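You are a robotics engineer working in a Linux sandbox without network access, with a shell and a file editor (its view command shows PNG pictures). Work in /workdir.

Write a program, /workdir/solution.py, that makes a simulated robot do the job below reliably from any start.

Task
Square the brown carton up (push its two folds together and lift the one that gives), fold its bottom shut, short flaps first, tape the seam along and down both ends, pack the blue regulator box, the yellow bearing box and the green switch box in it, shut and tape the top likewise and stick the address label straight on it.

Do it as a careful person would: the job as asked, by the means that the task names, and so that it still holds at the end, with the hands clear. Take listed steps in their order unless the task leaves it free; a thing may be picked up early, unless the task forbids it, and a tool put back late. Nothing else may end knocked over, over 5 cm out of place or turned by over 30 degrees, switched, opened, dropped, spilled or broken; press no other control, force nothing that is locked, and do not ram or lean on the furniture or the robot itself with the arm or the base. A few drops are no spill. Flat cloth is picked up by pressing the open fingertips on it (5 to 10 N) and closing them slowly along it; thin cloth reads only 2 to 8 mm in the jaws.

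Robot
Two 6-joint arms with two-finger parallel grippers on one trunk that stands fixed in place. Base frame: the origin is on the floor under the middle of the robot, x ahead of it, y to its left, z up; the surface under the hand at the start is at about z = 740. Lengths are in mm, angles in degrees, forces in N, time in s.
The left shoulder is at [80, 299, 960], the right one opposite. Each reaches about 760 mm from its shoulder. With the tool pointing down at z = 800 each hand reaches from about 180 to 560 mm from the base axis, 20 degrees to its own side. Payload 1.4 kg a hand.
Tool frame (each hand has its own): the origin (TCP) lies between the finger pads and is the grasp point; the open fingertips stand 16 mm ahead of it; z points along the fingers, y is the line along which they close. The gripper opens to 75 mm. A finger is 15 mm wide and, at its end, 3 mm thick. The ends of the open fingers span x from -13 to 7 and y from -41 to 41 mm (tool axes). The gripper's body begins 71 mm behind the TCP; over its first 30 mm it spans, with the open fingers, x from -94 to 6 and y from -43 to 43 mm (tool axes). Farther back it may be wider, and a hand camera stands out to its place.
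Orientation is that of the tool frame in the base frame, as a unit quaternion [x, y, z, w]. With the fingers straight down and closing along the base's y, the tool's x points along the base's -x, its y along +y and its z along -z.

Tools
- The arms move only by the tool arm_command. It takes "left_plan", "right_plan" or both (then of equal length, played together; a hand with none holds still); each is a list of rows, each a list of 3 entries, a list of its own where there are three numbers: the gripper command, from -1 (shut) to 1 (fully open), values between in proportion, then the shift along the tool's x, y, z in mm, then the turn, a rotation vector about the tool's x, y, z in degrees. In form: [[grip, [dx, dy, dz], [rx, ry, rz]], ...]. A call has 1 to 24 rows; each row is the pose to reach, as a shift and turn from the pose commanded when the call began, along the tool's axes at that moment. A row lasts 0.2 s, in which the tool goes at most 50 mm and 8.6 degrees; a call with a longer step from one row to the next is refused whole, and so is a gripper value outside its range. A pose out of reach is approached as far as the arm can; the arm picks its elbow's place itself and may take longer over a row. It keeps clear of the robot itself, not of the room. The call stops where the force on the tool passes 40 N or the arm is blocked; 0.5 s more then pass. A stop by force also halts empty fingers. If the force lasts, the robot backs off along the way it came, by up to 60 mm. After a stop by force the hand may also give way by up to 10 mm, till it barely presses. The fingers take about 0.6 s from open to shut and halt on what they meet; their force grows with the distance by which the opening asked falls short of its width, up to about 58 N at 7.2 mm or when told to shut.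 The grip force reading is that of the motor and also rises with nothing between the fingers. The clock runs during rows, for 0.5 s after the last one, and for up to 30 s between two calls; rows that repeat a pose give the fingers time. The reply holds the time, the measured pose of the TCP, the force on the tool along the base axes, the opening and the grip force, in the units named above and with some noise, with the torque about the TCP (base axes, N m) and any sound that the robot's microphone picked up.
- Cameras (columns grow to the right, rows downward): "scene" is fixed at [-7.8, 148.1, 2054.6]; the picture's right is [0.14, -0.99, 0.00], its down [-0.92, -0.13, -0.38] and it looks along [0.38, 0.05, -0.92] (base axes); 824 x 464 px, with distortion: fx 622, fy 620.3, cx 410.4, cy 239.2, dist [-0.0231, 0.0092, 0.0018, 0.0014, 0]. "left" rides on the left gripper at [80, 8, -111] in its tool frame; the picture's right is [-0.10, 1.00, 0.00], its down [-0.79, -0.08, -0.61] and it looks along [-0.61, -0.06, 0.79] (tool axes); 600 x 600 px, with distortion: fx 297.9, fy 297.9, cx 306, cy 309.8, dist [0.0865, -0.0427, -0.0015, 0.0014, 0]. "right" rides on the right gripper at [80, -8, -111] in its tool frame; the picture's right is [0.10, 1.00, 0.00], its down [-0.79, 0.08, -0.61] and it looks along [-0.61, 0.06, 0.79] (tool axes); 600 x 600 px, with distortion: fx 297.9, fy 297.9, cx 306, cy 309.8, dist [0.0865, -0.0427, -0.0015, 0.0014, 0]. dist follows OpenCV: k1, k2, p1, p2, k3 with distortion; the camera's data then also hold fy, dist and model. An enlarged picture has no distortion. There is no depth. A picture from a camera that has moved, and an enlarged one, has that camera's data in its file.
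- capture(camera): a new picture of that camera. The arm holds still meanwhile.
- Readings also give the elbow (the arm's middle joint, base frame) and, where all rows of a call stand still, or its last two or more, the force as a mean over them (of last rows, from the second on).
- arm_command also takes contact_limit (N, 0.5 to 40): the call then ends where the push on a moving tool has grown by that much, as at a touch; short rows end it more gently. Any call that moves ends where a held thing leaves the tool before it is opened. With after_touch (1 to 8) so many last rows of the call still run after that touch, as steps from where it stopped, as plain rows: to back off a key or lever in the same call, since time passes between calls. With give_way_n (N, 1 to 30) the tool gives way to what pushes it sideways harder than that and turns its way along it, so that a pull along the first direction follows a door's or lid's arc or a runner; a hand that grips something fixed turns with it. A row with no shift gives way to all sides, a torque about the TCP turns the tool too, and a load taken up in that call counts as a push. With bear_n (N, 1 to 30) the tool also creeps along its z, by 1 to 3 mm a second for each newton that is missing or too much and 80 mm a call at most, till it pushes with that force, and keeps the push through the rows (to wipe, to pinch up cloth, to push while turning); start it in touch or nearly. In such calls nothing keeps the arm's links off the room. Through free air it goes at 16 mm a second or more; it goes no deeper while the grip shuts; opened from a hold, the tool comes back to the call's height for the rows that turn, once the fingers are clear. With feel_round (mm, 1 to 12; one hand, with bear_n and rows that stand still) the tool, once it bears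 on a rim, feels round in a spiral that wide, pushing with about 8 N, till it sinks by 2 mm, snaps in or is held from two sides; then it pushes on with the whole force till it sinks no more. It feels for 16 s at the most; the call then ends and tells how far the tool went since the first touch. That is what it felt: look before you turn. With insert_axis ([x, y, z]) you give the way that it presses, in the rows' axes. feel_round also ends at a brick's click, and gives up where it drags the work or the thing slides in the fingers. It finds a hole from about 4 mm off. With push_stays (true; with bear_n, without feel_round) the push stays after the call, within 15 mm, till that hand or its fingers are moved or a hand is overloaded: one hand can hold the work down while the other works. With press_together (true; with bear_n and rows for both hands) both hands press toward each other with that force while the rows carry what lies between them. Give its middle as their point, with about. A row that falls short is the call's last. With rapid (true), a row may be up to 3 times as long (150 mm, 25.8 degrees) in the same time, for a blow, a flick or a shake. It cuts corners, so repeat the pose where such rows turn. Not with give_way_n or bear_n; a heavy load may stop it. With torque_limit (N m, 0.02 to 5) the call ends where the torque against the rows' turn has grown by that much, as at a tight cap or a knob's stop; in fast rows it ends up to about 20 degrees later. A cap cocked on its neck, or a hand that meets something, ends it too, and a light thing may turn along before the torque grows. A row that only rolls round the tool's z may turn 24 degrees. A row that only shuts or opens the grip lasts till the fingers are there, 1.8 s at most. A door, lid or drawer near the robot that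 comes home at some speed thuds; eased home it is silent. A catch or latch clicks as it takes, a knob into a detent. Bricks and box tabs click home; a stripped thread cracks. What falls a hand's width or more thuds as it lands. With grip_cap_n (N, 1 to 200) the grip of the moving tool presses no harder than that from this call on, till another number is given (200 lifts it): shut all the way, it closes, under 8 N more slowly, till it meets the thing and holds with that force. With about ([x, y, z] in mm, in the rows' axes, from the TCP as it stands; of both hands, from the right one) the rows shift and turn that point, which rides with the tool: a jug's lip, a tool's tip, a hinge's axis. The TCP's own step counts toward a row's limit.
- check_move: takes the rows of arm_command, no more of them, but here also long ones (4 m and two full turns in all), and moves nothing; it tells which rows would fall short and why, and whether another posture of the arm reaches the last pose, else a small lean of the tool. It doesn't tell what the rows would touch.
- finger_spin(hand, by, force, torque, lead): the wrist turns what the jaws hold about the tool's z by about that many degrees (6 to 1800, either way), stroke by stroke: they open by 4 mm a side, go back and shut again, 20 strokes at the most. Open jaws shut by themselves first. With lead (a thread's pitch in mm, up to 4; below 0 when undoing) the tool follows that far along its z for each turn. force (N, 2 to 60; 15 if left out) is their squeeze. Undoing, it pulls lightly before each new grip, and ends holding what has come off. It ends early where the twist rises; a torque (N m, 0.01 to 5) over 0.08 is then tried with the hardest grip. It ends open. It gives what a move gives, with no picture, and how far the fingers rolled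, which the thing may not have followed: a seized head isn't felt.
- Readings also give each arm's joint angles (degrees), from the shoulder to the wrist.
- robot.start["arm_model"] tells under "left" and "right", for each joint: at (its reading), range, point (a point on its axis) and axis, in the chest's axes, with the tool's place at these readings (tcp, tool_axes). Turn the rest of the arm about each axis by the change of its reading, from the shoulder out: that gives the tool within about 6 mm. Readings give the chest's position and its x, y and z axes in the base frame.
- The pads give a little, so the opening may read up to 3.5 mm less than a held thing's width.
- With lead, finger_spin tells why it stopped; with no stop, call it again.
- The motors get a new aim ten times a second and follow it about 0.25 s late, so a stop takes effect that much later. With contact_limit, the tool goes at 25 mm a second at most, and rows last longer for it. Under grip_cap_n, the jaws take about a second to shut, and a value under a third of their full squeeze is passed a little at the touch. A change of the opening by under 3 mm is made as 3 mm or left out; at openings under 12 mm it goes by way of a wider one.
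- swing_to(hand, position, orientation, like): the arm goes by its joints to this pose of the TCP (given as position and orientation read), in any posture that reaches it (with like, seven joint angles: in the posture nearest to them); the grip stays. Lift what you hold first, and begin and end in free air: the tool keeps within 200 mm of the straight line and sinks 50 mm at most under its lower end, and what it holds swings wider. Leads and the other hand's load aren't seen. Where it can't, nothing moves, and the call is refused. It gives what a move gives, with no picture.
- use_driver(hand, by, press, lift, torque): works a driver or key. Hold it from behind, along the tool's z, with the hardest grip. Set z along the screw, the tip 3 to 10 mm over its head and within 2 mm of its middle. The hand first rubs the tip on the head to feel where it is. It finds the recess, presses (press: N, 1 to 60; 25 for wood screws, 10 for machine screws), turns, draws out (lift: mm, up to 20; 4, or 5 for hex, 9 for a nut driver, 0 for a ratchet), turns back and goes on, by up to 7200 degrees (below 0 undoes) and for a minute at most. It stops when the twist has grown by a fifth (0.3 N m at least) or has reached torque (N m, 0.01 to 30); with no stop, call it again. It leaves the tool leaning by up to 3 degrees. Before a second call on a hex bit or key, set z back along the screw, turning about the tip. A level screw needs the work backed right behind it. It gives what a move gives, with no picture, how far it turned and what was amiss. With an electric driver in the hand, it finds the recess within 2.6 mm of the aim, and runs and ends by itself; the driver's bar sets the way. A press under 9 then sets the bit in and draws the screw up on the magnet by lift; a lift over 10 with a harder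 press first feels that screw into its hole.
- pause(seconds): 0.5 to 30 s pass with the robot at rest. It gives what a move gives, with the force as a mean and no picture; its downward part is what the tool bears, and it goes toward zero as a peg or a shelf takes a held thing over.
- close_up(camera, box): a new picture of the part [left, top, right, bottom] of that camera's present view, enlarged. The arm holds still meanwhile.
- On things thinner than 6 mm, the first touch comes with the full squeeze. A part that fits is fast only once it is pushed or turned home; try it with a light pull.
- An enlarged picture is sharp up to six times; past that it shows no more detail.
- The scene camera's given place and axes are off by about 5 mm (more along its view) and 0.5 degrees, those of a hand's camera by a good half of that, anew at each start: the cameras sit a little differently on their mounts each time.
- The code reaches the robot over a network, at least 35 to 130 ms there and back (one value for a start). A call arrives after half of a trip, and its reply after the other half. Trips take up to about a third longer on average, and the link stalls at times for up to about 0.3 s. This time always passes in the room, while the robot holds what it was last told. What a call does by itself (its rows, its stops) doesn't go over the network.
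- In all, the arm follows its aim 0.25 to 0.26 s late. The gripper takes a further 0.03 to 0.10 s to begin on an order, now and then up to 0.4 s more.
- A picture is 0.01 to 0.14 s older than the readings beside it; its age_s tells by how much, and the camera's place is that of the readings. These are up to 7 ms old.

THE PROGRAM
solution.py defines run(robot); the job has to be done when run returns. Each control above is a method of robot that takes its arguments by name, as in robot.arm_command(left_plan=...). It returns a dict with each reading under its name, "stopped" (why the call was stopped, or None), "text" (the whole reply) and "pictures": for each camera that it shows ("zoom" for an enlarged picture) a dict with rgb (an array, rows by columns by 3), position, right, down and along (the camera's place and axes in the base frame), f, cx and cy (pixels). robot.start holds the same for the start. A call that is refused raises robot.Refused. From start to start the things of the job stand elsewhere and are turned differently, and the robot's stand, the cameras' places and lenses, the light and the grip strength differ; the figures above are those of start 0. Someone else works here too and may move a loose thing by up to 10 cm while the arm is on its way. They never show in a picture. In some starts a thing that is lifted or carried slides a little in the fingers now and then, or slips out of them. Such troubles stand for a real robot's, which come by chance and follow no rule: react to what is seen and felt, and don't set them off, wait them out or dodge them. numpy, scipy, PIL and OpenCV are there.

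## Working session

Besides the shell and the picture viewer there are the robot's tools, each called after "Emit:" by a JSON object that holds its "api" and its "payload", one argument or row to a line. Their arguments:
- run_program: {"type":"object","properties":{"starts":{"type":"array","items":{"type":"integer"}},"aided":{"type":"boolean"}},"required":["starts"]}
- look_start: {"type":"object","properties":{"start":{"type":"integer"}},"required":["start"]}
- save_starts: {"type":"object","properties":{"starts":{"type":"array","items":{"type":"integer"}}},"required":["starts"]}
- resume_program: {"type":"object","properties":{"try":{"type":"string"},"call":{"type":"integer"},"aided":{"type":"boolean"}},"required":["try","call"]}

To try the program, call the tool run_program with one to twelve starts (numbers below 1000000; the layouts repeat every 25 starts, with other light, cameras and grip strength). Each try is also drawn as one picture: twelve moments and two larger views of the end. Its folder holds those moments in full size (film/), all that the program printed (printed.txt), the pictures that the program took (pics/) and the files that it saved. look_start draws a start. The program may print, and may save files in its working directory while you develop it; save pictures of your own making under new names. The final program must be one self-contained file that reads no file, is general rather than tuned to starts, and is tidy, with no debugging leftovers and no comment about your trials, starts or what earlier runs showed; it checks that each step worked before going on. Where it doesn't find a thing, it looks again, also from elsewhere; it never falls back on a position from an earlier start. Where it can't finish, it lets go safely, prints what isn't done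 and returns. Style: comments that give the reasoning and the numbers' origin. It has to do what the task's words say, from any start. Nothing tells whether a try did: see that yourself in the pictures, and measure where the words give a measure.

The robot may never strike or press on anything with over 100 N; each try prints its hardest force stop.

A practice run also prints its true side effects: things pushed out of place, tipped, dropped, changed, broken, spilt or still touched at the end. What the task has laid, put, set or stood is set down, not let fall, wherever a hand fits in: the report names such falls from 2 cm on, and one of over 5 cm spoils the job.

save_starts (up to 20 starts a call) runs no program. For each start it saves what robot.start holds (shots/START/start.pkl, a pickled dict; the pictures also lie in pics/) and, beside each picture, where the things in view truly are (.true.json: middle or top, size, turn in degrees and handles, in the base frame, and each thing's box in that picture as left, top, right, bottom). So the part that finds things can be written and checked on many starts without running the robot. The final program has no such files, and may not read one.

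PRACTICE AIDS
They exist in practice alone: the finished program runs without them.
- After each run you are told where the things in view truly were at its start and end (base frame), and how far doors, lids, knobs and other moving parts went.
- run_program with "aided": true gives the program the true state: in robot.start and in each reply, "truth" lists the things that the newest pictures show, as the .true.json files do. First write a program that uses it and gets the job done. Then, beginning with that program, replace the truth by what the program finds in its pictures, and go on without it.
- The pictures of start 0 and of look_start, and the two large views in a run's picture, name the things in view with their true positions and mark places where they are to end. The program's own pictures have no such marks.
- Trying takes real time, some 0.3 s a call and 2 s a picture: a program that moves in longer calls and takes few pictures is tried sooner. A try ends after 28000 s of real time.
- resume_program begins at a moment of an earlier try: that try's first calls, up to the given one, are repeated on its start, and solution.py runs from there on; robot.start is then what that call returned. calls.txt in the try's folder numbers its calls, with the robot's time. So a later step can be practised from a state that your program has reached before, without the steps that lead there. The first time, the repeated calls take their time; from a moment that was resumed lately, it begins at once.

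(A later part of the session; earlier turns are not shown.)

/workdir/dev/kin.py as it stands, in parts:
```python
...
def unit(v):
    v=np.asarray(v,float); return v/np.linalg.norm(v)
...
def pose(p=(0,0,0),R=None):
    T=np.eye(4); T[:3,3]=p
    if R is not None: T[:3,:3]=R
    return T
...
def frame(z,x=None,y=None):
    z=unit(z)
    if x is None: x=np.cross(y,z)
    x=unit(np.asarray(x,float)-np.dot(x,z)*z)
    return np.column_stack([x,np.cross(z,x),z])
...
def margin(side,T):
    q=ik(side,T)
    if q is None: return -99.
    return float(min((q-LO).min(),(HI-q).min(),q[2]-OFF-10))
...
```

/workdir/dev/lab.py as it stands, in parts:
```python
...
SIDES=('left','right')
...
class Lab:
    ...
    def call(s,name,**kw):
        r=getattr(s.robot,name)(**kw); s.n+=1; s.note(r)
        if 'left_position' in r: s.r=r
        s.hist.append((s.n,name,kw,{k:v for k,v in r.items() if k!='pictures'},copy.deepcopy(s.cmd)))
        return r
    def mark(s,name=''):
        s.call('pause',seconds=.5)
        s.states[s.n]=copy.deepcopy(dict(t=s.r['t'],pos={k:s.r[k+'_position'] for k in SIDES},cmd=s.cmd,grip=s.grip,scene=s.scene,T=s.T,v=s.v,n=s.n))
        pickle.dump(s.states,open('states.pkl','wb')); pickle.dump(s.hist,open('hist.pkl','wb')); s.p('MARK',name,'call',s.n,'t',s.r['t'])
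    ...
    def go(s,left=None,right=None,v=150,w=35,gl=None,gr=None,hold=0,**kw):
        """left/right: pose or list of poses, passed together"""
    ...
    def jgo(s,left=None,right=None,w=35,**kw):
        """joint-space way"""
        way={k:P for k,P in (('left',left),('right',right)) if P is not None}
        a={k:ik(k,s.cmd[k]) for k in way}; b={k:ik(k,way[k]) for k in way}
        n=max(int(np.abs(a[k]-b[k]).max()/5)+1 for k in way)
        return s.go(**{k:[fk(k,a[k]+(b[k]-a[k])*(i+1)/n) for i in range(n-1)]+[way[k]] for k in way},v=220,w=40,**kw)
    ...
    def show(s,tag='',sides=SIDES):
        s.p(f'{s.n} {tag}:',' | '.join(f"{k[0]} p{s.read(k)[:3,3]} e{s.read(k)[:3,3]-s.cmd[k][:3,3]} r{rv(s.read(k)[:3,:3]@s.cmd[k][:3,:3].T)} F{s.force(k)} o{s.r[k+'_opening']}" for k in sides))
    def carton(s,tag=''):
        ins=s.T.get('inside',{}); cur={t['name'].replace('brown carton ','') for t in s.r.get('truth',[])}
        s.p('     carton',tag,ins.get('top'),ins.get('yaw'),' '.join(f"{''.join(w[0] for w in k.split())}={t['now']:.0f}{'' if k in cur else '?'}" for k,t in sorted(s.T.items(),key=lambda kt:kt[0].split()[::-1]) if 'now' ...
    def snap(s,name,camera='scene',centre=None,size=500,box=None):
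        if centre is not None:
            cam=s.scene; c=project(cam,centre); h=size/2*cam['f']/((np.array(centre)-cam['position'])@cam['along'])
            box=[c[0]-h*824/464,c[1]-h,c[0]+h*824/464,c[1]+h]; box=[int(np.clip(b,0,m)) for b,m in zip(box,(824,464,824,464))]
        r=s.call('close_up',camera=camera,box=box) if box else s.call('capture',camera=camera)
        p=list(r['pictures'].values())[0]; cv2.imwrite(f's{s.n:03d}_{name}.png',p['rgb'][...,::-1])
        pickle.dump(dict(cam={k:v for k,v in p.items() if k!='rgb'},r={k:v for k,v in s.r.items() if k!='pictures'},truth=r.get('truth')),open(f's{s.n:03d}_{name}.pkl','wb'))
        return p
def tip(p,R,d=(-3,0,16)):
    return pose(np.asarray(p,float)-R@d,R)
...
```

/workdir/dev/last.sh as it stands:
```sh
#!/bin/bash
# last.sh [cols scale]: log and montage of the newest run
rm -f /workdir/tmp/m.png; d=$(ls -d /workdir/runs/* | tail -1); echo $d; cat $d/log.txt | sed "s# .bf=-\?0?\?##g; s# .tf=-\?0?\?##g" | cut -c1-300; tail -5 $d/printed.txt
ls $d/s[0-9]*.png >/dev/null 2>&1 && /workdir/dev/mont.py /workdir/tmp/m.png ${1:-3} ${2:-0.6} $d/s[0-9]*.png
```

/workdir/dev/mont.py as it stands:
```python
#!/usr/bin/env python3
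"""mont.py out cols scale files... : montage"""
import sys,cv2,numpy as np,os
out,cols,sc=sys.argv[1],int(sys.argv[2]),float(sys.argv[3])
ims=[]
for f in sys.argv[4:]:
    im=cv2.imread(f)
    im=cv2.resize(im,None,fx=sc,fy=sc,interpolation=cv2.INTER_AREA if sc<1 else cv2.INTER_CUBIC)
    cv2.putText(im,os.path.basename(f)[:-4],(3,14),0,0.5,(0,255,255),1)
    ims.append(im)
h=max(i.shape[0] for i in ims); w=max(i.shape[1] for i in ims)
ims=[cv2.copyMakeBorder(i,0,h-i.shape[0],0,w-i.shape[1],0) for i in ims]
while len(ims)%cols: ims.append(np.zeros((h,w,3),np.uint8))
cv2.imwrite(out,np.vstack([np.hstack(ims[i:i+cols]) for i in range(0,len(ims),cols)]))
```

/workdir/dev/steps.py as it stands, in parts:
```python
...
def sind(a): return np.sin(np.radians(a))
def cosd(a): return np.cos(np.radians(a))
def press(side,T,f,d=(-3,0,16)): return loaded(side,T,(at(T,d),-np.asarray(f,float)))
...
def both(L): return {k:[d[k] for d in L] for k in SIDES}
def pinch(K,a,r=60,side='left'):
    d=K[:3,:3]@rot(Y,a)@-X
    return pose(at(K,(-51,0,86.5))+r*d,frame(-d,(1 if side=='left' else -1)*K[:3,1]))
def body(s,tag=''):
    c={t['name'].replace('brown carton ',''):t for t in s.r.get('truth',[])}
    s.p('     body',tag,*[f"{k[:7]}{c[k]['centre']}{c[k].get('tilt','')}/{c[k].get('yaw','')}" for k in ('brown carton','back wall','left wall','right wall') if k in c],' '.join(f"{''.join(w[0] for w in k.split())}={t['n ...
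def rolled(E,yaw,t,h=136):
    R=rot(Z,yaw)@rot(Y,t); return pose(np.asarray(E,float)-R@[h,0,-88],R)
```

Emit:
{"api": "resume_program", "payload": {
  "try": "025_start0",
  "call": 60,
  "aided": true
}}

```text
start 0: the program ran to its end; ended at 107 s after 17 calls; force stops 0; side effects: none; picture: runs/029_start0/film.png
truly, at the start (base frame, mm): blue regulator box middle [582.0, 418.0, 760.0], turned 102.0 degrees; brown carton inside top [410.0, 175.0, 828.0], turned -90.0 degrees; yellow bearing box middle [358.0, 490.0, 755.0], turned -133.0 degrees; green switch box middle [677.0, 339.0, 757.0], turned 87.0 degrees; address label middle [690.0, -60.0, 815.0], turned -90.0 degrees; brown carton back bottom flap middle [361.0, 5.0, 752.0], turned to 0.0 degrees (shut 90.0, open 0.0); brown carton back wall middle [455.0, 5.0, 752.0], turned to 178.0 degrees (shut 90.0, open 0.0); brown carton left bottom flap middle [365.0, 210.0, 749.0], turned to 0.0 degrees (shut 90.0, open 0.0); brown carton front bottom flap middle [361.0, 175.0, 742.0], turned to 0.0 degrees (shut 90.0, open 0.0); brown carton left wall middle [455.0, 210.0, 749.0], turned to 2.0 degrees (shut 90.0, open 0.0); brown carton back top flap middle [549.0, 5.0, 752.0], turned to 0.0 degrees (shut 90.0, open 0.0); red tape gun middle [499.0, -246.0, 769.0], turned 10.0 degrees; brown carton left top flap middle [545.0, 210.0, 749.0], turned to 0.0 degrees (shut 90.0, open 0.0); brown carton front top flap middle [549.0, 175.0, 742.0], turned to 0.0 degrees (shut 90.0, open 0.0)
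truly, at the end (base frame, mm): brown carton middle [342.0, 29.0, 876.0], turned -69.0 degrees; blue regulator box middle [582.0, 418.0, 760.0], turned 102.0 degrees; brown carton inside top [423.0, 59.0, 921.0], turned -69.0 degrees; yellow bearing box middle [358.0, 490.0, 755.0], turned -133.0 degrees; green switch box middle [677.0, 339.0, 757.0], turned 87.0 degrees; address label middle [690.0, -60.0, 815.0], turned -90.0 degrees; brown carton back bottom flap middle [501.0, 59.0, 969.0], turned to 14.9 degrees (shut 90.0, open 0.0); brown carton front bottom flap middle [342.0, 29.0, 970.0], turned to 0.2 degrees (shut 90.0, open 0.0); brown carton right bottom flap middle [469.0, -70.0, 966.0], turned to -1.4 degrees (shut 90.0, open 0.0); brown carton left bottom flap middle [384.0, 160.0, 966.0], turned to 0.0 degrees (shut 90.0, open 0.0); brown carton back wall middle [512.0, 63.0, 876.0], turned to 99.7 degrees (shut 90.0, open 0.0); brown carton right wall middle [470.0, -69.0, 876.0], turned to 80.3 degrees (shut 90.0, open 0.0); brown carton left wall middle [384.0, 160.0, 876.0], turned to 80.3 degrees (shut 90.0, open 0.0); brown carton back top flap middle [512.0, 63.0, 783.0], turned to -0.8 degrees (shut 90.0, open 0.0); brown carton right top flap middle [469.0, -69.0, 787.0], turned to 0.0 degrees (shut 90.0, open 0.0); brown carton front top flap middle [342.0, 29.0, 783.0], turned to 1.2 degrees (shut 90.0, open 0.0)
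truly, parts that move: brown carton back bottom flap turns from 90 (shut) to 0 (open) degrees: 0 at the start, -13.6 to 34.1 on the way, 14.9 at the end; brown carton back wall turns from 90 (shut) to 0 (open) degrees: 178 at the start, 86.9 to 178 on the way, 99.7 at the end; brown carton left bottom flap turns from 90 (shut) to 0 (open) degrees: 0 at the start, 0 to 0 on the way, 0 at the end; brown carton front bottom flap turns from 90 (shut) to 0 (open) degrees: 0 at the start, 0 to 0.2 on the way, 0.2 at the end; brown carton left wall turns from 90 (shut) to 0 (open) degrees: 2 at the start, 2 to 93.1 on the way, 80.3 at the end; brown carton back top flap turns from 90 (shut) to 0 (open) degrees: 0 at the start, -0.8 to 0 on the way, -0.8 at the end; brown carton left top flap turns from 90 (shut) to 0 (open) degrees: 0 at the start, 0 to 0 on the way, 0 at the end; brown carton front top flap turns from 90 (shut) to 0 (open) degrees: 0 at the start, 0 to 8.3 on the way, 1.2 at the end
```

```bash
cd /workdir && dev/last.sh 3 0.55
```

```text
/workdir/runs/029_start0
resumed from /workdir/runs/025_start0/states.pkl 60
64 shut: l p[359. 107. 957.] e[-0.6  2.4  1.5] r[ 1.  -1.4  1.2] F[-0.  -0.4 -2.1] o2.8
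   margin left -99 [ 333.5   -5.1 1068.4] None
   !! 65 left hand out of reach, approached as far as the arm can: row 16 (row 16: joint 4 at its end (1 is at the shoulder); short by 9.0 mm and 1.0 degrees)
65 hang: l p[ 355.6   30.6 1063.7] e[-1.6  1.3 -2.2] r[ 0.1 -0.  -0.1] F[-2.5  5.  -4.3] o2.8
     body  brown c[283.0, 17.0, 851.0]53/-74.0 back wa[420.0, 46.0, 954.0]/ left wa[319.0, 149.0, 901.0]/ right w[384.0, -85.0, 904.0]/ bbf=-6 bw=94 lw=86 rw=86
   margin left -8 [ 333.5   -5.1 1043.4] [ 60.   41.7  37.   96.  117.5 -11.3]
   !! 67 left hand out of reach, approached as far as the arm can: row 3 (row 3: joint 4 at its end (1 is at the shoulder); short by 6.0 mm and 1.0 degrees)
67 down: l p[ 351.3   25.7 1062. ] e[-2.3  1.5 -0.5] r[ 0.3 -0.7 -0.1] F[ 1.  -1.5  1.8] o2.8
     body  brown c[281.0, 16.0, 848.0]53/-74.0 back wa[417.0, 43.0, 953.0]/ left wa[315.0, 146.0, 899.0]/ right w[383.0, -88.0, 901.0]/ bbf=-6 bw=94 lw=86 rw=86
   margin left -2 [ 373.3    9.3 1036.2] [ 55.2  41.5  40.1  90.1 118.9 -16.9]
69 (60, 70): l p[ 409.3   26.7 1038.7] e[-3.8  2.9 16.3] r[ 1.1 -2.8 -1.5] F[-1.4  0.9  5.6] o2.8
     body  brown c[307.0, 20.0, 860.0]67/-71.0 back wa[465.0, 45.0, 927.0]/ left wa[347.0, 148.0, 894.0]/ right w[425.0, -83.0, 894.0]/ bbf=11 bw=99 lw=81 rw=81
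71 (80, 90): l p[484.9  53.4 991.3] e[ 1.8  4.1 17.3] r[ 1.1 -3.2 -0.1] F[-5.7  8.   1.4] o2.8
     body  brown c[353.0, 35.0, 876.0]90/-70.0 back wa[523.0, 68.0, 877.0]/ left wa[396.0, 166.0, 876.0]/ right w[480.0, -63.0, 876.0]/ bbf=34 rbf=-4 ftf=8 bw=100 lw=80 rw=80
MARK up call 73 t 102.8
   margin left -99 [ 450.2   37.4 1034.6] None
     body  brown c[342.0, 29.0, 876.0]90/-69.0 back wa[512.0, 63.0, 876.0]/ left wa[384.0, 160.0, 876.0]/ right w[470.0, -69.0, 876.0]/ bbf=15 rbf=-1 btf=-1 ftf=1 bw=100 lw=80 rw=80
MARK standing call 77 t 106.9
```

View /workdir/tmp/m.png

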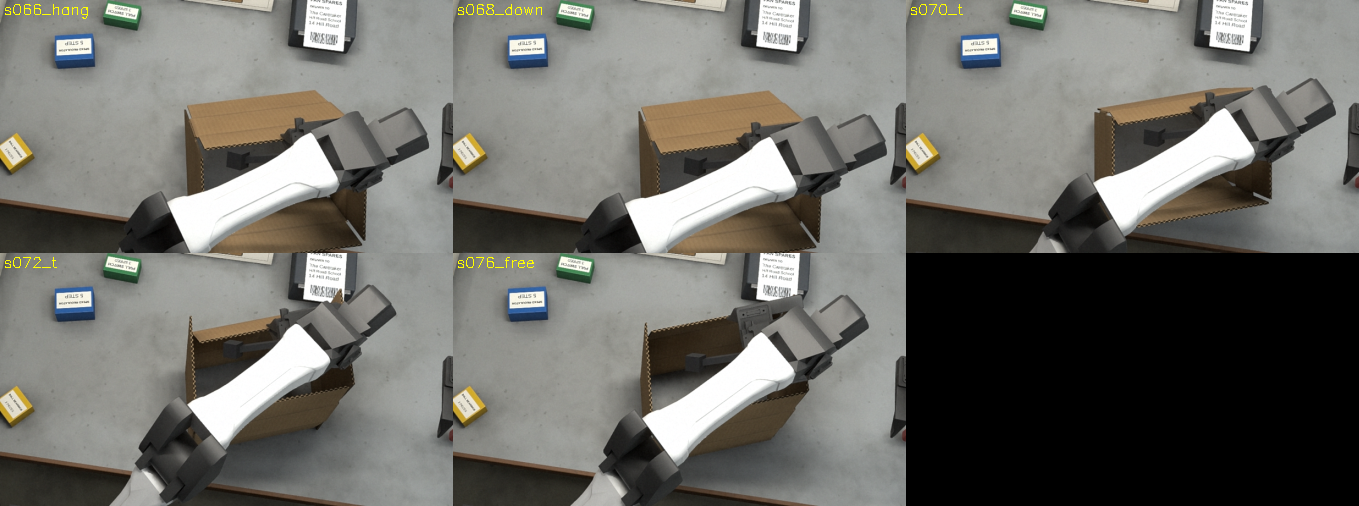

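```bash
cd /workdir
cat >> dev/steps.py <<'EOF'
def short_pose(S,side,a,r=62,beta=None,flat=-1):
    sg=1 if side=='right' else -1
    if beta is None: beta=np.interp(a,[0,90,135],[50,35,25])
    p=np.array([0,-sg*(121.5-r*sind(a)+3*cosd(a)),-4+r*cosd(a)+3*sind(a)])
    return S@tip(p,frame([0,sg*sind(beta),-cosd(beta)],flat*np.array([0,sg*cosd(beta),sind(beta)])),(-13*flat*-1*np.interp(a,[30,70],[1,0])+7*np.interp(a,[30,70],[0,1]),0,16))
EOF
cd dev; python3 -c "
from steps import *
for yaw in (0,20,40):
  S=pose((427,46,927),rot(Z,yaw))
  for k in SIDES:
    for flat in (-1,1): print(yaw,k,flat,[int(margin(k,short_pose(S,k,a,flat=flat))) for a in (-15,0,30,60,90,120,135)],ik(k,short_pose(S,k,60,flat=flat)))
"
```

```text
0 left -1 [12, 15, 21, 26, 31, 33, 34] [ 15.7  20.6  85.3  61.4  51.8 -69.8]
0 left 1 [15, 18, 24, 22, 18, 18, 18] [ 4.2 22.4 97.  57.  50.1 95.5]
0 right -1 [30, 32, 33, 33, 35, 34, 34] [ 28.   26.2  78.1  54.2  55.4 -55.2]
0 right 1 [20, 17, 10, 5, 3, 3, 4] [ 18.   23.4  96.2  45.9  52.3 113. ]
20 left -1 [42, 44, 46, 47, 48, 47, 46] [ 19.6   6.4 104.4  41.   60.3 -42.8]
20 left 1 [12, 7, -1, -6, -8, -8, -7] [  8.    2.3 123.   33.1  55.4 124.8]
20 right -1 [-21, -15, -5, 2, 10, 14, 16] [ 26.   47.5  42.3  85.2  50.3 -82.2]
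20 right 1 [-12, -8, 0, 9, 15, 19, 20] [16.6 47.8 56.3 78.7 50.1 85.6]
40 left -1 [40, 42, 50, 58, 57, 55, 54] [ 27.1  -2.4 115.1  29.5  75.5 -17.9]
40 left 1 [-28, -31, -35, -38, -38, -37, -37] [ 19.9 -13.6 139.4  18.2  71.2 156.1]
40 right -1 [-99, -99, -99, -99, -99, -99, -99] None
40 right 1 [-99, -99, -99, -99, -99, -99, -99] None
```

```bash
cd /workdir && cat >> dev/steps.py <<'EOF'
def short_pose(S,side,a,r=62):
    sg=1 if side=='right' else -1
    beta=np.interp(a,[0,90,135],[50,35,25]); pit=np.interp(a,[0,90],[-25,-5]) if side=='right' else 0
    p=np.array([0,-sg*(121.5-r*sind(a)+2*cosd(a)),-4+r*cosd(a)+2*sind(a)])
    return S@tip(p,rot(Y,pit)@frame([0,sg*sind(beta),-cosd(beta)],-np.array([0,sg*cosd(beta),sind(beta)])),(np.interp(a,[10,60],[-13,7]),0,16))
def eye(s,tag='',sides=SIDES):
    s.show(tag,sides); s.call('capture',camera='scene'); body(s)
EOF
cat > solution.py <<'EOF'
import sys; sys.path.insert(0,'/workdir/dev')
from steps import *
def run(robot):
    s=Lab(robot); S=s.v['S']=pose((427,46,927),rot(Z,24))
    sp=lambda a,r=62:{k:short_pose(S,k,a,r) for k in SIDES}
    s.go(left=[pose((400,120,1060),rot(Y,-35)@s.cmd['left'][:3,:3]*0+s.cmd['left'][:3,:3]),pose((330,250,1040),rot(Y,-30)@DOWN)],gl=-1)
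    s.jgo(**sp(-30),gl=-1,gr=-1); eye(s,'start')
    s.go(**both([sp(a) for a in (0,15,30,45)]),v=60); s.snap('45',centre=S[:3,3],size=450); body(s)
    for peak in (90,110,130):
        s.go(**both([sp(a) for a in np.linspace(45,peak,5)]),v=60); s.show(f'{peak}'); s.snap(f'{peak}',centre=S[:3,3],size=450); body(s)
        s.call('pause',seconds=3)
        s.go(**both([sp(a) for a in np.linspace(peak,20,5)]),v=100); eye(s,'rest'); s.call('pause',seconds=3); eye(s,'rest2')
    s.go(**sp(-30)); s.snap('free',centre=S[:3,3],size=450); body(s)
    s.mark('short')
EOF
```

```text
(no output)
```

Emit:
{"api": "resume_program", "payload": {
  "try": "029_start0",
  "call": 77,
  "aided": true
}}

```text
start 0: the program ran to its end; ended at 158 s after 29 calls; force stops 0; side effects: none; picture: runs/030_start0/film.png
truly, at the start (base frame, mm): blue regulator box middle [582.0, 418.0, 760.0], turned 102.0 degrees; brown carton inside top [410.0, 175.0, 828.0], turned -90.0 degrees; yellow bearing box middle [358.0, 490.0, 755.0], turned -133.0 degrees; green switch box middle [677.0, 339.0, 757.0], turned 87.0 degrees; address label middle [690.0, -60.0, 815.0], turned -90.0 degrees; brown carton back bottom flap middle [361.0, 5.0, 752.0], turned to 0.0 degrees (shut 90.0, open 0.0); brown carton back wall middle [455.0, 5.0, 752.0], turned to 178.0 degrees (shut 90.0, open 0.0); brown carton left bottom flap middle [365.0, 210.0, 749.0], turned to 0.0 degrees (shut 90.0, open 0.0); brown carton front bottom flap middle [361.0, 175.0, 742.0], turned to 0.0 degrees (shut 90.0, open 0.0); brown carton left wall middle [455.0, 210.0, 749.0], turned to 2.0 degrees (shut 90.0, open 0.0); brown carton back top flap middle [549.0, 5.0, 752.0], turned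 to 0.0 degrees (shut 90.0, open 0.0); red tape gun middle [499.0, -246.0, 769.0], turned 10.0 degrees; brown carton left top flap middle [545.0, 210.0, 749.0], turned to 0.0 degrees (shut 90.0, open 0.0); brown carton front top flap middle [549.0, 175.0, 742.0], turned to 0.0 degrees (shut 90.0, open 0.0)
truly, at the end (base frame, mm): brown carton middle [408.0, -64.0, 876.0], turned 22.0 degrees; blue regulator box middle [582.0, 418.0, 760.0], turned 102.0 degrees; brown carton inside top [375.0, 17.0, 921.0], turned 22.0 degrees; yellow bearing box middle [358.0, 490.0, 755.0], turned -133.0 degrees; green switch box middle [677.0, 339.0, 757.0], turned 87.0 degrees; address label middle [690.0, -60.0, 815.0], turned -90.0 degrees; brown carton front bottom flap middle [407.0, -63.0, 970.0], turned to 1.5 degrees (shut 90.0, open 0.0); brown carton back bottom flap middle [461.0, 95.0, 970.0], turned to 9.5 degrees (shut 90.0, open 0.0); brown carton back wall middle [458.0, 102.0, 876.0], turned to 130.2 degrees (shut 90.0, open 0.0); brown carton right bottom flap middle [549.0, 63.0, 966.0], turned to -4.1 degrees (shut 90.0, open 0.0); brown carton left bottom flap middle [319.0, -26.0, 966.0], turned to -1.3 degrees (shut 90.0, open 0.0); brown carton right wall middle [546.0, 64.0, 876.0], turned to 49.8 degrees (shut 90.0, open 0.0); brown carton front top flap middle [408.0, -64.0, 783.0], turned to -0.6 degrees (shut 90.0, open 0.0); brown carton left wall middle [320.0, -26.0, 876.0], turned to 49.8 degrees (shut 90.0, open 0.0); brown carton back top flap middle [458.0, 102.0, 783.0], turned to -0.1 degrees (shut 90.0, open 0.0); brown carton right top flap middle [546.0, 64.0, 787.0], turned to 0.0 degrees (shut 90.0, open 0.0)
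truly, parts that move: brown carton back bottom flap turns from 90 (shut) to 0 (open) degrees: 0 at the start, -13.6 to 34.1 on the way, 9.5 at the end; brown carton back wall turns from 90 (shut) to 0 (open) degrees: 178 at the start, 86.9 to 178 on the way, 130.2 at the end; brown carton left bottom flap turns from 90 (shut) to 0 (open) degrees: 0 at the start, -7.9 to 2.8 on the way, -1.3 at the end; brown carton front bottom flap turns from 90 (shut) to 0 (open) degrees: 0 at the start, -0.4 to 11.9 on the way, 1.5 at the end; brown carton left wall turns from 90 (shut) to 0 (open) degrees: 2 at the start, 2 to 93.1 on the way, 49.8 at the end; brown carton back top flap turns from 90 (shut) to 0 (open) degrees: 0 at the start, -4.6 to 0 on the way, -0.1 at the end; brown carton left top flap turns from 90 (shut) to 0 (open) degrees: 0 at the start, 0 to 0 on the way, -0 at the end; brown carton front top flap turns from 90 (shut) to 0 (open) degrees: 0 at the start, -1.3 to 1.2 on the way, -0.6 at the end
```

```bash
cd /workdir && dev/last.sh 3 0.55
```

```text
/workdir/runs/030_start0
resumed from /workdir/runs/029_start0/states.pkl 77
79 start: l p[349.9 201.7 971.3] e[-6.  -4.  -4.7] r[-0.1 -0.3  0.7] F[-0.5 -1.2  1.4] o0.0 | r p[ 498.5 -116.9  978.2] e[ 0.5 -3.1  2.2] r[-0.7 -0.3 -0.8] F[3.5 0.4 1. ] o0.0
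     body  brown c[342.0, 29.0, 876.0]90/-69.0 back wa[512.0, 63.0, 876.0]/ left wa[384.0, 160.0, 876.0]/ right w[470.0, -69.0, 876.0]/ bbf=15 rbf=-1 btf=-1 bw=100 lw=80 rw=80
     body  brown c[355.0, 13.0, 876.0]90/-27.0 back wa[518.0, 68.0, 876.0]/ left wa[329.0, 97.0, 876.0]/ right w[544.0, -17.0, 876.0]/ bbf=12 lbf=3 rbf=-6 ftf=1 bw=135 lw=45 rw=45
83 90: l p[396.9 102.  941.9] e[-4.5 -1.5 -0.2] r[-1.1 -0.6  0.7] F[-2.   3.5  1.8] o0.0 | r p[457.6 -17.4 952.5] e[ 6.4 -5.3 10.4] r[ 1.2 -1.6 -0.6] F[-0.6 -3.2  1. ] o0.0
     body  brown c[347.0, 27.0, 876.0]90/-16.0 back wa[517.0, 42.0, 876.0]/ left wa[316.0, 69.0, 876.0]/ right w[548.0, 1.0, 876.0]/ bbf=8 lbf=1 rbf=-6 ftf=-1 bw=161 lw=19 rw=19
86 rest: l p[375.2 151.3 980. ] e[-3.  -4.3 -6.4] r[-0.2 -0.1  0.7] F[ 2.8 -1.2  1. ] o0.0 | r p[475.2 -65.1 980. ] e[ 0.8 -0.9 -6.1] r[-0.7  0.4 -0. ] F[-1.7  0.7 -1.8] o0.0
     body  brown c[343.0, -2.0, 876.0]90/-7.0 back wa[463.0, 122.0, 876.0]/ left wa[283.0, 77.0, 876.0]/ right w[524.0, 43.0, 876.0]/ bbf=9 lbf=1 rbf=-3 btf=-1 bw=128 lw=52 rw=52
88 rest2: l p[375.1 151.4 979.9] e[-3.1 -4.2 -6.5] r[-0.2  0.   0.5] F[ 2.3 -1.   0.8] o0.0 | r p[475.2 -65.2 980.2] e[ 0.8 -1.  -5.9] r[-0.7  0.4 -0. ] F[3.  1.1 0.3] o0.0
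     body  brown c[343.0, -2.0, 876.0]90/-7.0 back wa[463.0, 122.0, 876.0]/ left wa[283.0, 77.0, 876.0]/ right w[524.0, 43.0, 876.0]/ bbf=9 lbf=1 rbf=-3 btf=-1 bw=128 lw=52 rw=52
90 110: l p[400.5 101.7 931.9] e[-0.2 -3.4 10.9] r[-2.6 -2.   0.7] F[-4.2  4.   5.3] o0.0 | r p[457.8 -16.6 937.4] e[ 5.9 -2.9 16.5] r[ 2.5 -0.9 -0.8] F[ 3.3 -2.4  5.8] o0.0
     body  brown c[342.0, -44.0, 876.0]90/19.0 back wa[440.0, 98.0, 876.0]/ left wa[276.0, -11.0, 876.0]/ right w[506.0, 65.0, 876.0]/ bbf=13 fbf=7 lbf=-4 rbf=-9 btf=-1 ftf=-1 bw=145 lw=35 rw=35
93 rest: l p[375.3 150.3 980.1] e[-2.9 -5.3 -6.3] r[-0.4 -0.1  0.6] F[ 3.5 -0.6  1.7] o0.0 | r p[475.5 -65.6 979.9] e[ 1.1 -1.4 -6.2] r[-0.8  0.5 -0. ] F[3.8 1.3 0.9] o0.0
     body  brown c[379.0, -62.0, 876.0]90/19.0 back wa[433.0, 102.0, 876.0]/ left wa[291.0, -19.0, 876.0]/ right w[521.0, 60.0, 876.0]/ bbf=10 fbf=2 lbf=-1 rbf=-4 ftf=-1 bw=128 lw=52 rw=52
95 rest2: l p[375.2 150.4 979.9] e[-3.  -5.2 -6.5] r[-0.4 -0.1  0.6] F[ 2.2 -1.1  0.8] o0.0 | r p[475.5 -65.8 979.9] e[ 1.1 -1.6 -6.2] r[-0.7  0.5 -0.1] F[4.6 1.1 1.1] o0.0
     body  brown c[379.0, -62.0, 876.0]90/19.0 back wa[433.0, 102.0, 876.0]/ left wa[291.0, -19.0, 876.0]/ right w[521.0, 60.0, 876.0]/ bbf=10 fbf=2 lbf=-1 rbf=-4 ftf=-1 bw=128 lw=52 rw=52
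97 130: l p[405.9 102.8 931. ] e[  8.8 -10.3  28.9] r[-4.6 -4.5  1. ] F[-5.3  5.8 12.5] o0.0 | r p[465.9 -20.9 933.4] e[10.4  0.8 31.3] r[ 4.7 -2.  -1.2] F[ 6.1 -2.4  9.9] o0.0
     body  brown c[389.0, -46.0, 876.0]90/30.0 back wa[456.0, 113.0, 876.0]/ left wa[317.0, -26.0, 876.0]/ right w[528.0, 93.0, 876.0]/ bbf=13 fbf=12 lbf=-8 rbf=-8 btf=-4 ftf=-1 bw=144 lw=36 rw=36
100 rest: l p[375.4 151.7 980.9] e[-2.8 -3.9 -5.5] r[-0.3 -0.4  0.6] F[ 4.7 -2.3  0.7] o0.0 | r p[475.1 -65.4 979.1] e[ 0.7 -1.2 -7. ] r[-0.8  0.7 -0.1] F[-3.7  0.7 -2. ] o0.0
     body  brown c[408.0, -64.0, 876.0]90/22.0 back wa[458.0, 102.0, 876.0]/ left wa[320.0, -26.0, 876.0]/ right w[546.0, 64.0, 876.0]/ bbf=10 fbf=2 lbf=-1 rbf=-4 ftf=-1 bw=130 lw=50 rw=50
102 rest2: l p[375.4 151.9 980.7] e[-2.8 -3.7 -5.7] r[-0.2 -0.3  0.6] F[ 2.3 -1.2  0.8] o0.0 | r p[475.4 -65.5 980.3] e[ 1.  -1.3 -5.8] r[-0.6  0.5 -0.2] F[4.8 0.9 0.9] o0.0
     body  brown c[408.0, -64.0, 876.0]90/22.0 back wa[458.0, 102.0, 876.0]/ left wa[320.0, -26.0, 876.0]/ right w[546.0, 64.0, 876.0]/ bbf=10 fbf=2 lbf=-1 rbf=-4 ftf=-1 bw=130 lw=50 rw=50
     body  brown c[408.0, -64.0, 876.0]90/22.0 back wa[458.0, 102.0, 876.0]/ left wa[320.0, -26.0, 876.0]/ right w[546.0, 64.0, 876.0]/ bbf=10 fbf=2 lbf=-1 rbf=-4 ftf=-1 bw=130 lw=50 rw=50
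MARK short call 106 t 157.8
```

View /workdir/tmp/m.png

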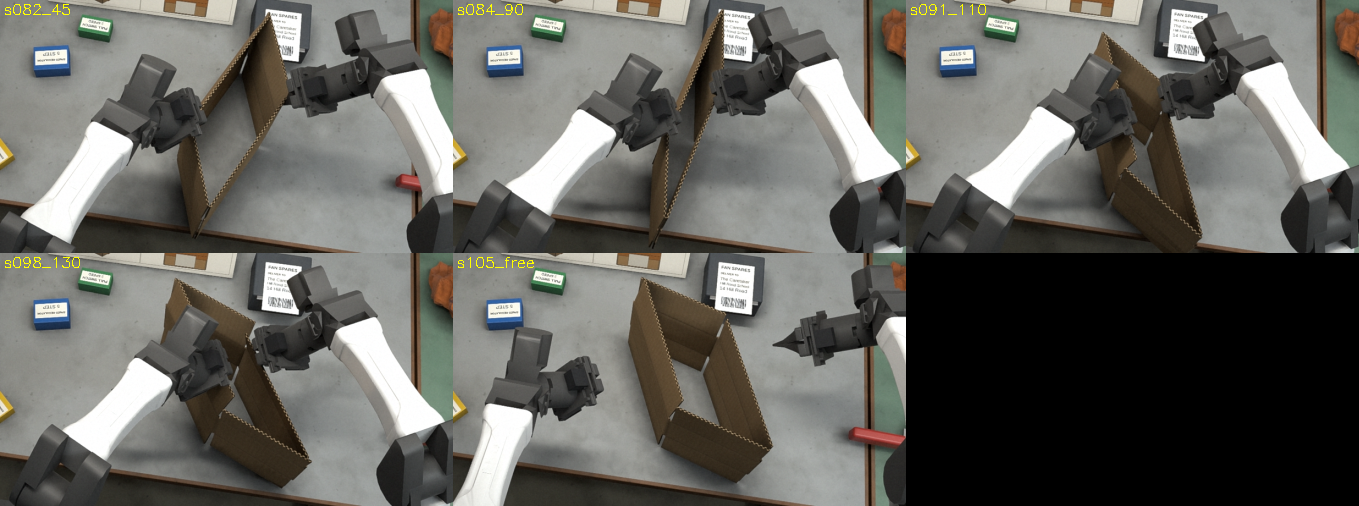

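```bash
cd /workdir
cat >> dev/steps.py <<'EOF'
def stand(s,K,c,yaw,off=35):
    y0=np.degrees(np.arctan2(K[1,0],K[0,0])); E0=at(K,(136,0,-88)); E1=np.r_[c,740]-88*rot(Z,yaw)@X; O=pose((off,0,0))
    R=pinch(K,25)[:3,:3]; T0=pose(at(K,(-136,0,86.5))+R@[0,0,15]+[0,0,8],R)@O
    s.go(left=[pose((330,200,1030),rot(Y,-30)@DOWN),pose((-35,0,15))@T0],gl=1); s.go(left=T0,v=60)
    s.go(left=pinch(rolled(E0,y0,5),20)@O,gl=-1,v=50,hold=3); s.show('shut',('left',))
    s.go(left=[pinch(rolled(E0+(E1-E0)*u+dz*Z,y0+(yaw-y0)*u*u,t),a)@O for u,dz,t,a in ((.1,0,20,18),(.35,5,35,15),(.6,12,45,10),(1,12,50,8))],v=80)
    s.go(left=[pinch(rolled(E1-dz*Z,yaw,t),a)@O for dz,t,a in ((5,50,8),(5,62,-2))],v=40); eye(s,'62',('left',))
    def caged(t,g):
        Kt=rolled(E1,yaw,t); R=pinch(rolled(E1,yaw,60),0)[:3,:3]
        return pose(at(Kt,(-136,0,86.5))+R@[off,0,25]+g*rot(Z,yaw)@rot(Y,60)@-Z,R)
    s.go(left=caged(63,0),gl=0,hold=2); s.go(left=[caged(t,15) for t in (70,80,90)],v=50); eye(s,'90',('left',))
    s.go(left=caged(90,0),gl=1,hold=2); s.go(left=[s.cmd['left']@pose((0,0,-55)),pose((340,260,1030),rot(Y,-30)@DOWN)])
def standing(s):
    """frame of the top plane from the truth"""
    s.call('capture',camera='scene'); t=s.T['inside']; body(s)
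    return pose(np.r_[t['top'][:2],t['top'][2]+6],rot(Z,t['yaw']+90))
EOF
cat > solution.py <<'EOF'
import sys; sys.path.insert(0,'/workdir/dev')
from steps import *
def run(robot):
    s=Lab(robot); K=pose((449,103,828),rot(Z,-1))
    s.go(right=pose((350,-260,980),DOWN))
    stand(s,K,(420,10),15); S=s.v['S']=standing(s); s.p(S); s.snap('free',centre=S[:3,3],size=450)
    s.mark('standing')
    sp=lambda a,r=62:{k:short_pose(S,k,a,r) for k in SIDES}
    s.jgo(**sp(-30),gl=.6,gr=.6)
    for a in (15,30,45):
        s.go(**both([sp(a-15),sp(a)]),v=40); s.show(f'{a}'); s.snap(f'{a}',centre=S[:3,3],size=450); body(s)
    if s.T['left bottom flap']['now']<15: return
    for peak in (90,110,130):
        s.go(**both([sp(a) for a in np.linspace(45,peak,5)]),v=60); s.show(f'{peak}'); s.snap(f'{peak}',centre=S[:3,3],size=450); body(s)
        s.call('pause',seconds=3)
        s.go(**both([sp(a) for a in np.linspace(peak,30,5)]),v=100); eye(s,'rest')
    s.go(**sp(-30)); s.snap('free',centre=S[:3,3],size=450); body(s)
    s.mark('short')
EOF
```

```text
(no output)
```

Emit:
{"api": "resume_program", "payload": {
  "try": "025_start0",
  "call": 60,
  "aided": true
}}

```text
start 0: the program ran to its end; ended at 120 s after 22 calls; force stops 0; side effects: carton left bottom is still touched; carton right bottom is still touched; carton front bottom is still touched; picture: runs/031_start0/film.png
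truly, at the start (base frame, mm): blue regulator box middle [582.0, 418.0, 760.0], turned 102.0 degrees; brown carton inside top [410.0, 175.0, 828.0], turned -90.0 degrees; yellow bearing box middle [358.0, 490.0, 755.0], turned -133.0 degrees; green switch box middle [677.0, 339.0, 757.0], turned 87.0 degrees; address label middle [690.0, -60.0, 815.0], turned -90.0 degrees; brown carton back bottom flap middle [361.0, 5.0, 752.0], turned to 0.0 degrees (shut 90.0, open 0.0); brown carton back wall middle [455.0, 5.0, 752.0], turned to 178.0 degrees (shut 90.0, open 0.0); brown carton left bottom flap middle [365.0, 210.0, 749.0], turned to 0.0 degrees (shut 90.0, open 0.0); brown carton front bottom flap middle [361.0, 175.0, 742.0], turned to 0.0 degrees (shut 90.0, open 0.0); brown carton left wall middle [455.0, 210.0, 749.0], turned to 2.0 degrees (shut 90.0, open 0.0); brown carton back top flap middle [549.0, 5.0, 752.0], turned to 0.0 degrees (shut 90.0, open 0.0); red tape gun middle [499.0, -246.0, 769.0], turned 10.0 degrees; brown carton left top flap middle [545.0, 210.0, 749.0], turned to 0.0 degrees (shut 90.0, open 0.0); brown carton front top flap middle [549.0, 175.0, 742.0], turned to 0.0 degrees (shut 90.0, open 0.0)
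truly, at the end (base frame, mm): brown carton middle [308.0, 11.0, 876.0], turned -29.0 degrees; blue regulator box middle [582.0, 418.0, 760.0], turned 102.0 degrees; brown carton inside top [351.0, 86.0, 921.0], turned -29.0 degrees; yellow bearing box middle [358.0, 490.0, 755.0], turned -133.0 degrees; green switch box middle [677.0, 339.0, 757.0], turned 87.0 degrees; address label middle [690.0, -60.0, 815.0], turned -90.0 degrees; brown carton right bottom flap middle [496.0, -25.0, 966.0], turned to 2.7 degrees (shut 90.0, open 0.0); brown carton left bottom flap middle [287.0, 92.0, 966.0], turned to 3.2 degrees (shut 90.0, open 0.0); brown carton back bottom flap middle [474.0, 58.0, 970.0], turned to -0.6 degrees (shut 90.0, open 0.0); brown carton right wall middle [496.0, -27.0, 877.0], turned to 44.1 degrees (shut 90.0, open 0.0); brown carton front bottom flap middle [308.0, 10.0, 970.0], turned to -0.8 degrees (shut 90.0, open 0.0); brown carton left wall middle [286.0, 95.0, 876.0], turned to 44.1 degrees (shut 90.0, open 0.0); brown carton back wall middle [474.0, 57.0, 876.0], turned to 135.9 degrees (shut 90.0, open 0.0); brown carton right top flap middle [496.0, -27.0, 787.0], turned to -0.0 degrees (shut 90.0, open 0.0); brown carton left top flap middle [286.0, 95.0, 787.0], turned to 0.0 degrees (shut 90.0, open 0.0); brown carton back top flap middle [474.0, 57.0, 783.0], turned to 0.2 degrees (shut 90.0, open 0.0)
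truly, parts that move: brown carton back bottom flap turns from 90 (shut) to 0 (open) degrees: 0 at the start, -13.7 to 6.8 on the way, -0.6 at the end; brown carton back wall turns from 90 (shut) to 0 (open) degrees: 178 at the start, 86.8 to 178 on the way, 135.9 at the end; brown carton left bottom flap turns from 90 (shut) to 0 (open) degrees: 0 at the start, -1.3 to 4.4 on the way, 3.2 at the end; brown carton front bottom flap turns from 90 (shut) to 0 (open) degrees: 0 at the start, -0.8 to 0.2 on the way, -0.8 at the end; brown carton left wall turns from 90 (shut) to 0 (open) degrees: 2 at the start, 2 to 93.2 on the way, 44.1 at the end; brown carton back top flap turns from 90 (shut) to 0 (open) degrees: 0 at the start, 0 to 0.2 on the way, 0.2 at the end; brown carton left top flap turns from 90 (shut) to 0 (open) degrees: 0 at the start, 0 to 0 on the way, 0 at the end; brown carton front top flap turns from 90 (shut) to 0 (open) degrees: 0 at the start, 0 to 7.8 on the way, 1.3 at the end
```

```bash
cd /workdir && dev/last.sh 3 0.55
```

```text
/workdir/runs/031_start0
resumed from /workdir/runs/025_start0/states.pkl 60
64 shut: l p[359.6 141.1 956.6] e[-0.6  1.5  1.1] r[ 0.8 -1.1  0.8] F[ 0.  -0.3 -2.1] o2.8
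66 62: l p[ 361.3   35.5 1046.1] e[ 0.3  5.1 12.1] r[ 0.7 -2.2 -0.2] F[-2.7  4.7  0.7] o2.8
     body  brown c[276.0, -3.0, 857.0]63/-74.0 back wa[430.0, 17.0, 935.0]/ left wa[320.0, 124.0, 896.0]/ right w[386.0, -110.0, 896.0]/ bbf=7 bw=98 lw=82 rw=82
69 90: l p[493.2  68.  988.6] e[-0.8  1.9  5.8] r[ 0.1 -1.1  0.2] F[-4.6  4.  -2.6] o37.8
     body  brown c[335.0, 14.0, 876.0]89/-74.0 back wa[507.0, 39.0, 879.0]/ left wa[388.0, 144.0, 878.0]/ right w[455.0, -91.0, 878.0]/ bbf=2 bw=98 lw=82 rw=82
     body  brown c[334.0, 25.0, 876.0]90/-74.0 back wa[506.0, 48.0, 876.0]/ left wa[387.0, 154.0, 876.0]/ right w[454.0, -81.0, 876.0]/ bbf=1 lbf=-1 bw=98 lw=82 rw=82
[[  1.   -0.3   0.  418. ]
 [  0.3   1.    0.   48. ]
 [  0.    0.    1.  927. ]
 [  0.    0.    0.    1. ]]
MARK standing call 75 t 109.2
77 15: l p[381.3 174.  984.5] e[-1.8  4.3 -1.6] r[0.4 0.1 0.3] F[-3.3  1.6 -1.6] o59.8 | r p[453.7 -80.3 983.2] e[ 1.8 -6.3 -2.7] r[-0.5  0.1 -0.6] F[ 0. -2. -1.] o59.5
     body  brown c[340.0, 24.0, 876.0]90/-69.0 back wa[509.0, 64.0, 876.0]/ left wa[381.0, 158.0, 876.0]/ right w[469.0, -69.0, 876.0]/ bbf=1 lbf=3 rbf=2 ftf=1 bw=98 lw=82 rw=82
79 30: l p[385.5 155.8 982.2] e[-3.   4.9 -3.3] r[0.6 0.4 0.5] F[-2.8  1.4 -1.2] o59.8 | r p[446.9 -61.9 984.8] e[ 1.7 -6.3 -0.3] r[-0.5 -0.6 -0.7] F[ 1.8 -2.9  0.1] o59.5
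     body  brown c[328.0, 21.0, 876.0]90/-45.0 back wa[497.0, 59.0, 876.0]/ left wa[328.0, 128.0, 876.0]/ right w[497.0, -47.0, 876.0]/ fbf=-1 lbf=4 rbf=4 bw=122 lw=58 rw=58
81 45: l p[390.4 138.6 977.8] e[-3.   4.9 -2.9] r[0.6 0.5 0.2] F[-6.8  3.1 -2.7] o59.8 | r p[443.4 -44.5 982.4] e[ 3.9 -5.9  2.1] r[-0.1 -1.2 -0.6] F[-5.7 -4.3 -1.3] o59.5
     body  brown c[309.0, 11.0, 876.0]90/-30.0 back wa[475.0, 57.0, 876.0]/ left wa[287.0, 96.0, 876.0]/ right w[497.0, -27.0, 876.0]/ bbf=-1 fbf=-1 lbf=3 rbf=3 bw=136 lw=44 rw=44
```

View /workdir/tmp/m.png

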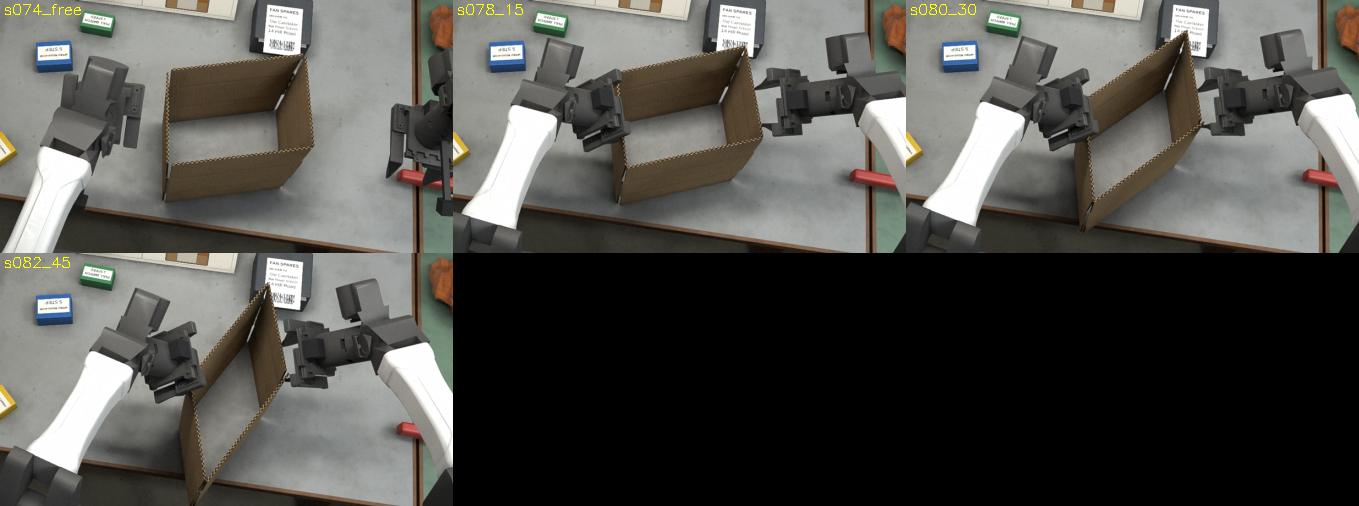

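```bash
cd /workdir
cat >> dev/steps.py <<'EOF'
def edge_pose(side,c,n,a,f=0,up=0,yaw=0,L=85):
    """c: crease centre, n: inward; closed finger's outer face on the flap's edge"""
    beta=min(80,160-a); e=lambda r: c+r*(sind(a)*n+cosd(a)*Z); u=-sind(beta+15)*n+cosd(beta+15)*Z
    w=np.interp(a,[45,85],[0,1]); p=(1-w)*(e(L)-22*u)+w*e(70)+(3+up)*Z
    z=sind(beta)*n-cosd(beta)*Z; x=np.cross(n,Z); x=x if x[0]<0 else -x
    return press(side,tip(p,rot(Z,yaw)@frame(z,x)),-f*Z)
def walls(s):
    s.call('capture',camera='scene'); body(s); T=s.T; out={}
    for k in SIDES:
        t=T[k+' bottom flap']; n=np.cross(t['axis'],Z); n[2]=0; out[k]=(np.array(t['pivot']),unit(n))
    for k in ('front','back'):
        t=T[k+' bottom flap']; n=np.cross(t['axis'],Z); n[2]=0; out[k]=(np.array(t['pivot']),unit(n))
    return out
EOF
cat > solution.py <<'EOF'
import sys; sys.path.insert(0,'/workdir/dev')
from steps import *
def run(robot):
    s=Lab(robot); W=walls(s); s.p(W); S=s.v['S']
    ep=lambda a,f=0,up=0:{k:edge_pose(k,*W[k],a,f,up,yaw=-20 if k=='right' else 0) for k in SIDES}
    s.go(left=pose((330,300,1060),rot(X,-60)@DOWN),right=pose((400,-230,1050),rot(X,60)@DOWN),gl=-1,gr=-1)
    s.go(**ep(0,0,35)); s.go(**both([ep(0,0,-5),ep(0,4,0)]),v=30); s.show('on'); s.snap('on',centre=S[:3,3],size=450); body(s)
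    for a in (20,40,60):
        s.go(**both([ep(a-10,4),ep(a,4)]),v=40); s.show(f'{a}'); s.snap(f'{a}',centre=S[:3,3],size=450); body(s)
    if s.T['left bottom flap']['now']<15: return
    for peak in (90,110,125):
        s.go(**both([ep(a,3) for a in np.linspace(60,peak,5)]),v=60); s.show(f'{peak}'); s.snap(f'{peak}',centre=S[:3,3],size=450); body(s)
        s.call('pause',seconds=3)
        s.go(**both([ep(a) for a in np.linspace(peak,30,5)]),v=100); eye(s,'rest')
    s.go(**ep(0,0,35)); s.snap('free',centre=S[:3,3],size=450); body(s)
    s.mark('short')
EOF
```

```text
(no output)
```

Emit:
{"api": "resume_program", "payload": {
  "try": "031_start0",
  "call": 75,
  "aided": true
}}

```text
start 0: the program ran to its end; ended at 151 s after 29 calls; force stops 0; side effects: none; picture: runs/032_start0/film.png
truly, at the start (base frame, mm): blue regulator box middle [582.0, 418.0, 760.0], turned 102.0 degrees; brown carton inside top [410.0, 175.0, 828.0], turned -90.0 degrees; yellow bearing box middle [358.0, 490.0, 755.0], turned -133.0 degrees; green switch box middle [677.0, 339.0, 757.0], turned 87.0 degrees; address label middle [690.0, -60.0, 815.0], turned -90.0 degrees; brown carton back bottom flap middle [361.0, 5.0, 752.0], turned to 0.0 degrees (shut 90.0, open 0.0); brown carton back wall middle [455.0, 5.0, 752.0], turned to 178.0 degrees (shut 90.0, open 0.0); brown carton left bottom flap middle [365.0, 210.0, 749.0], turned to 0.0 degrees (shut 90.0, open 0.0); brown carton front bottom flap middle [361.0, 175.0, 742.0], turned to 0.0 degrees (shut 90.0, open 0.0); brown carton left wall middle [455.0, 210.0, 749.0], turned to 2.0 degrees (shut 90.0, open 0.0); brown carton back top flap middle [549.0, 5.0, 752.0], turned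 to 0.0 degrees (shut 90.0, open 0.0); red tape gun middle [499.0, -246.0, 769.0], turned 10.0 degrees; brown carton left top flap middle [545.0, 210.0, 749.0], turned to 0.0 degrees (shut 90.0, open 0.0); brown carton front top flap middle [549.0, 175.0, 742.0], turned to 0.0 degrees (shut 90.0, open 0.0)
truly, at the end (base frame, mm): brown carton middle [324.0, 46.0, 876.0], turned -81.0 degrees; blue regulator box middle [582.0, 418.0, 760.0], turned 102.0 degrees; brown carton inside top [409.0, 59.0, 921.0], turned -81.0 degrees; yellow bearing box middle [358.0, 490.0, 755.0], turned -133.0 degrees; green switch box middle [677.0, 339.0, 757.0], turned 87.0 degrees; address label middle [690.0, -60.0, 815.0], turned -90.0 degrees; brown carton left bottom flap middle [396.0, 142.0, 946.0], turned to 58.3 degrees (shut 90.0, open 0.0); brown carton right bottom flap middle [423.0, -23.0, 941.0], turned to 65.8 degrees (shut 90.0, open 0.0); brown carton front bottom flap middle [325.0, 46.0, 970.0], turned to 1.2 degrees (shut 90.0, open 0.0); brown carton back bottom flap middle [497.0, 71.0, 970.0], turned to -1.4 degrees (shut 90.0, open 0.0); brown carton right wall middle [429.0, -62.0, 876.0], turned to 89.4 degrees (shut 90.0, open 0.0); brown carton left wall middle [391.0, 179.0, 876.0], turned to 89.4 degrees (shut 90.0, open 0.0); brown carton back wall middle [496.0, 71.0, 876.0], turned to 90.6 degrees (shut 90.0, open 0.0); brown carton right top flap middle [428.0, -62.0, 787.0], turned to -0.0 degrees (shut 90.0, open 0.0); brown carton left top flap middle [391.0, 179.0, 787.0], turned to 0.0 degrees (shut 90.0, open 0.0); brown carton front top flap middle [324.0, 46.0, 783.0], turned to 0.3 degrees (shut 90.0, open 0.0)
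truly, parts that move: brown carton back bottom flap turns from 90 (shut) to 0 (open) degrees: 0 at the start, -13.7 to 6.8 on the way, -1.4 at the end; brown carton back wall turns from 90 (shut) to 0 (open) degrees: 178 at the start, 86.8 to 178 on the way, 90.6 at the end; brown carton left bottom flap turns from 90 (shut) to 0 (open) degrees: 0 at the start, -1.3 to 102.1 on the way, 58.3 at the end; brown carton front bottom flap turns from 90 (shut) to 0 (open) degrees: 0 at the start, -6.2 to 1.2 on the way, 1.2 at the end; brown carton left wall turns from 90 (shut) to 0 (open) degrees: 2 at the start, 2 to 93.2 on the way, 89.4 at the end; brown carton back top flap turns from 90 (shut) to 0 (open) degrees: 0 at the start, 0 to 0.2 on the way, 0.2 at the end; brown carton left top flap turns from 90 (shut) to 0 (open) degrees: 0 at the start, 0 to 0 on the way, 0 at the end; brown carton front top flap turns from 90 (shut) to 0 (open) degrees: 0 at the start, -0.4 to 1.9 on the way, 0.3 at the end
```

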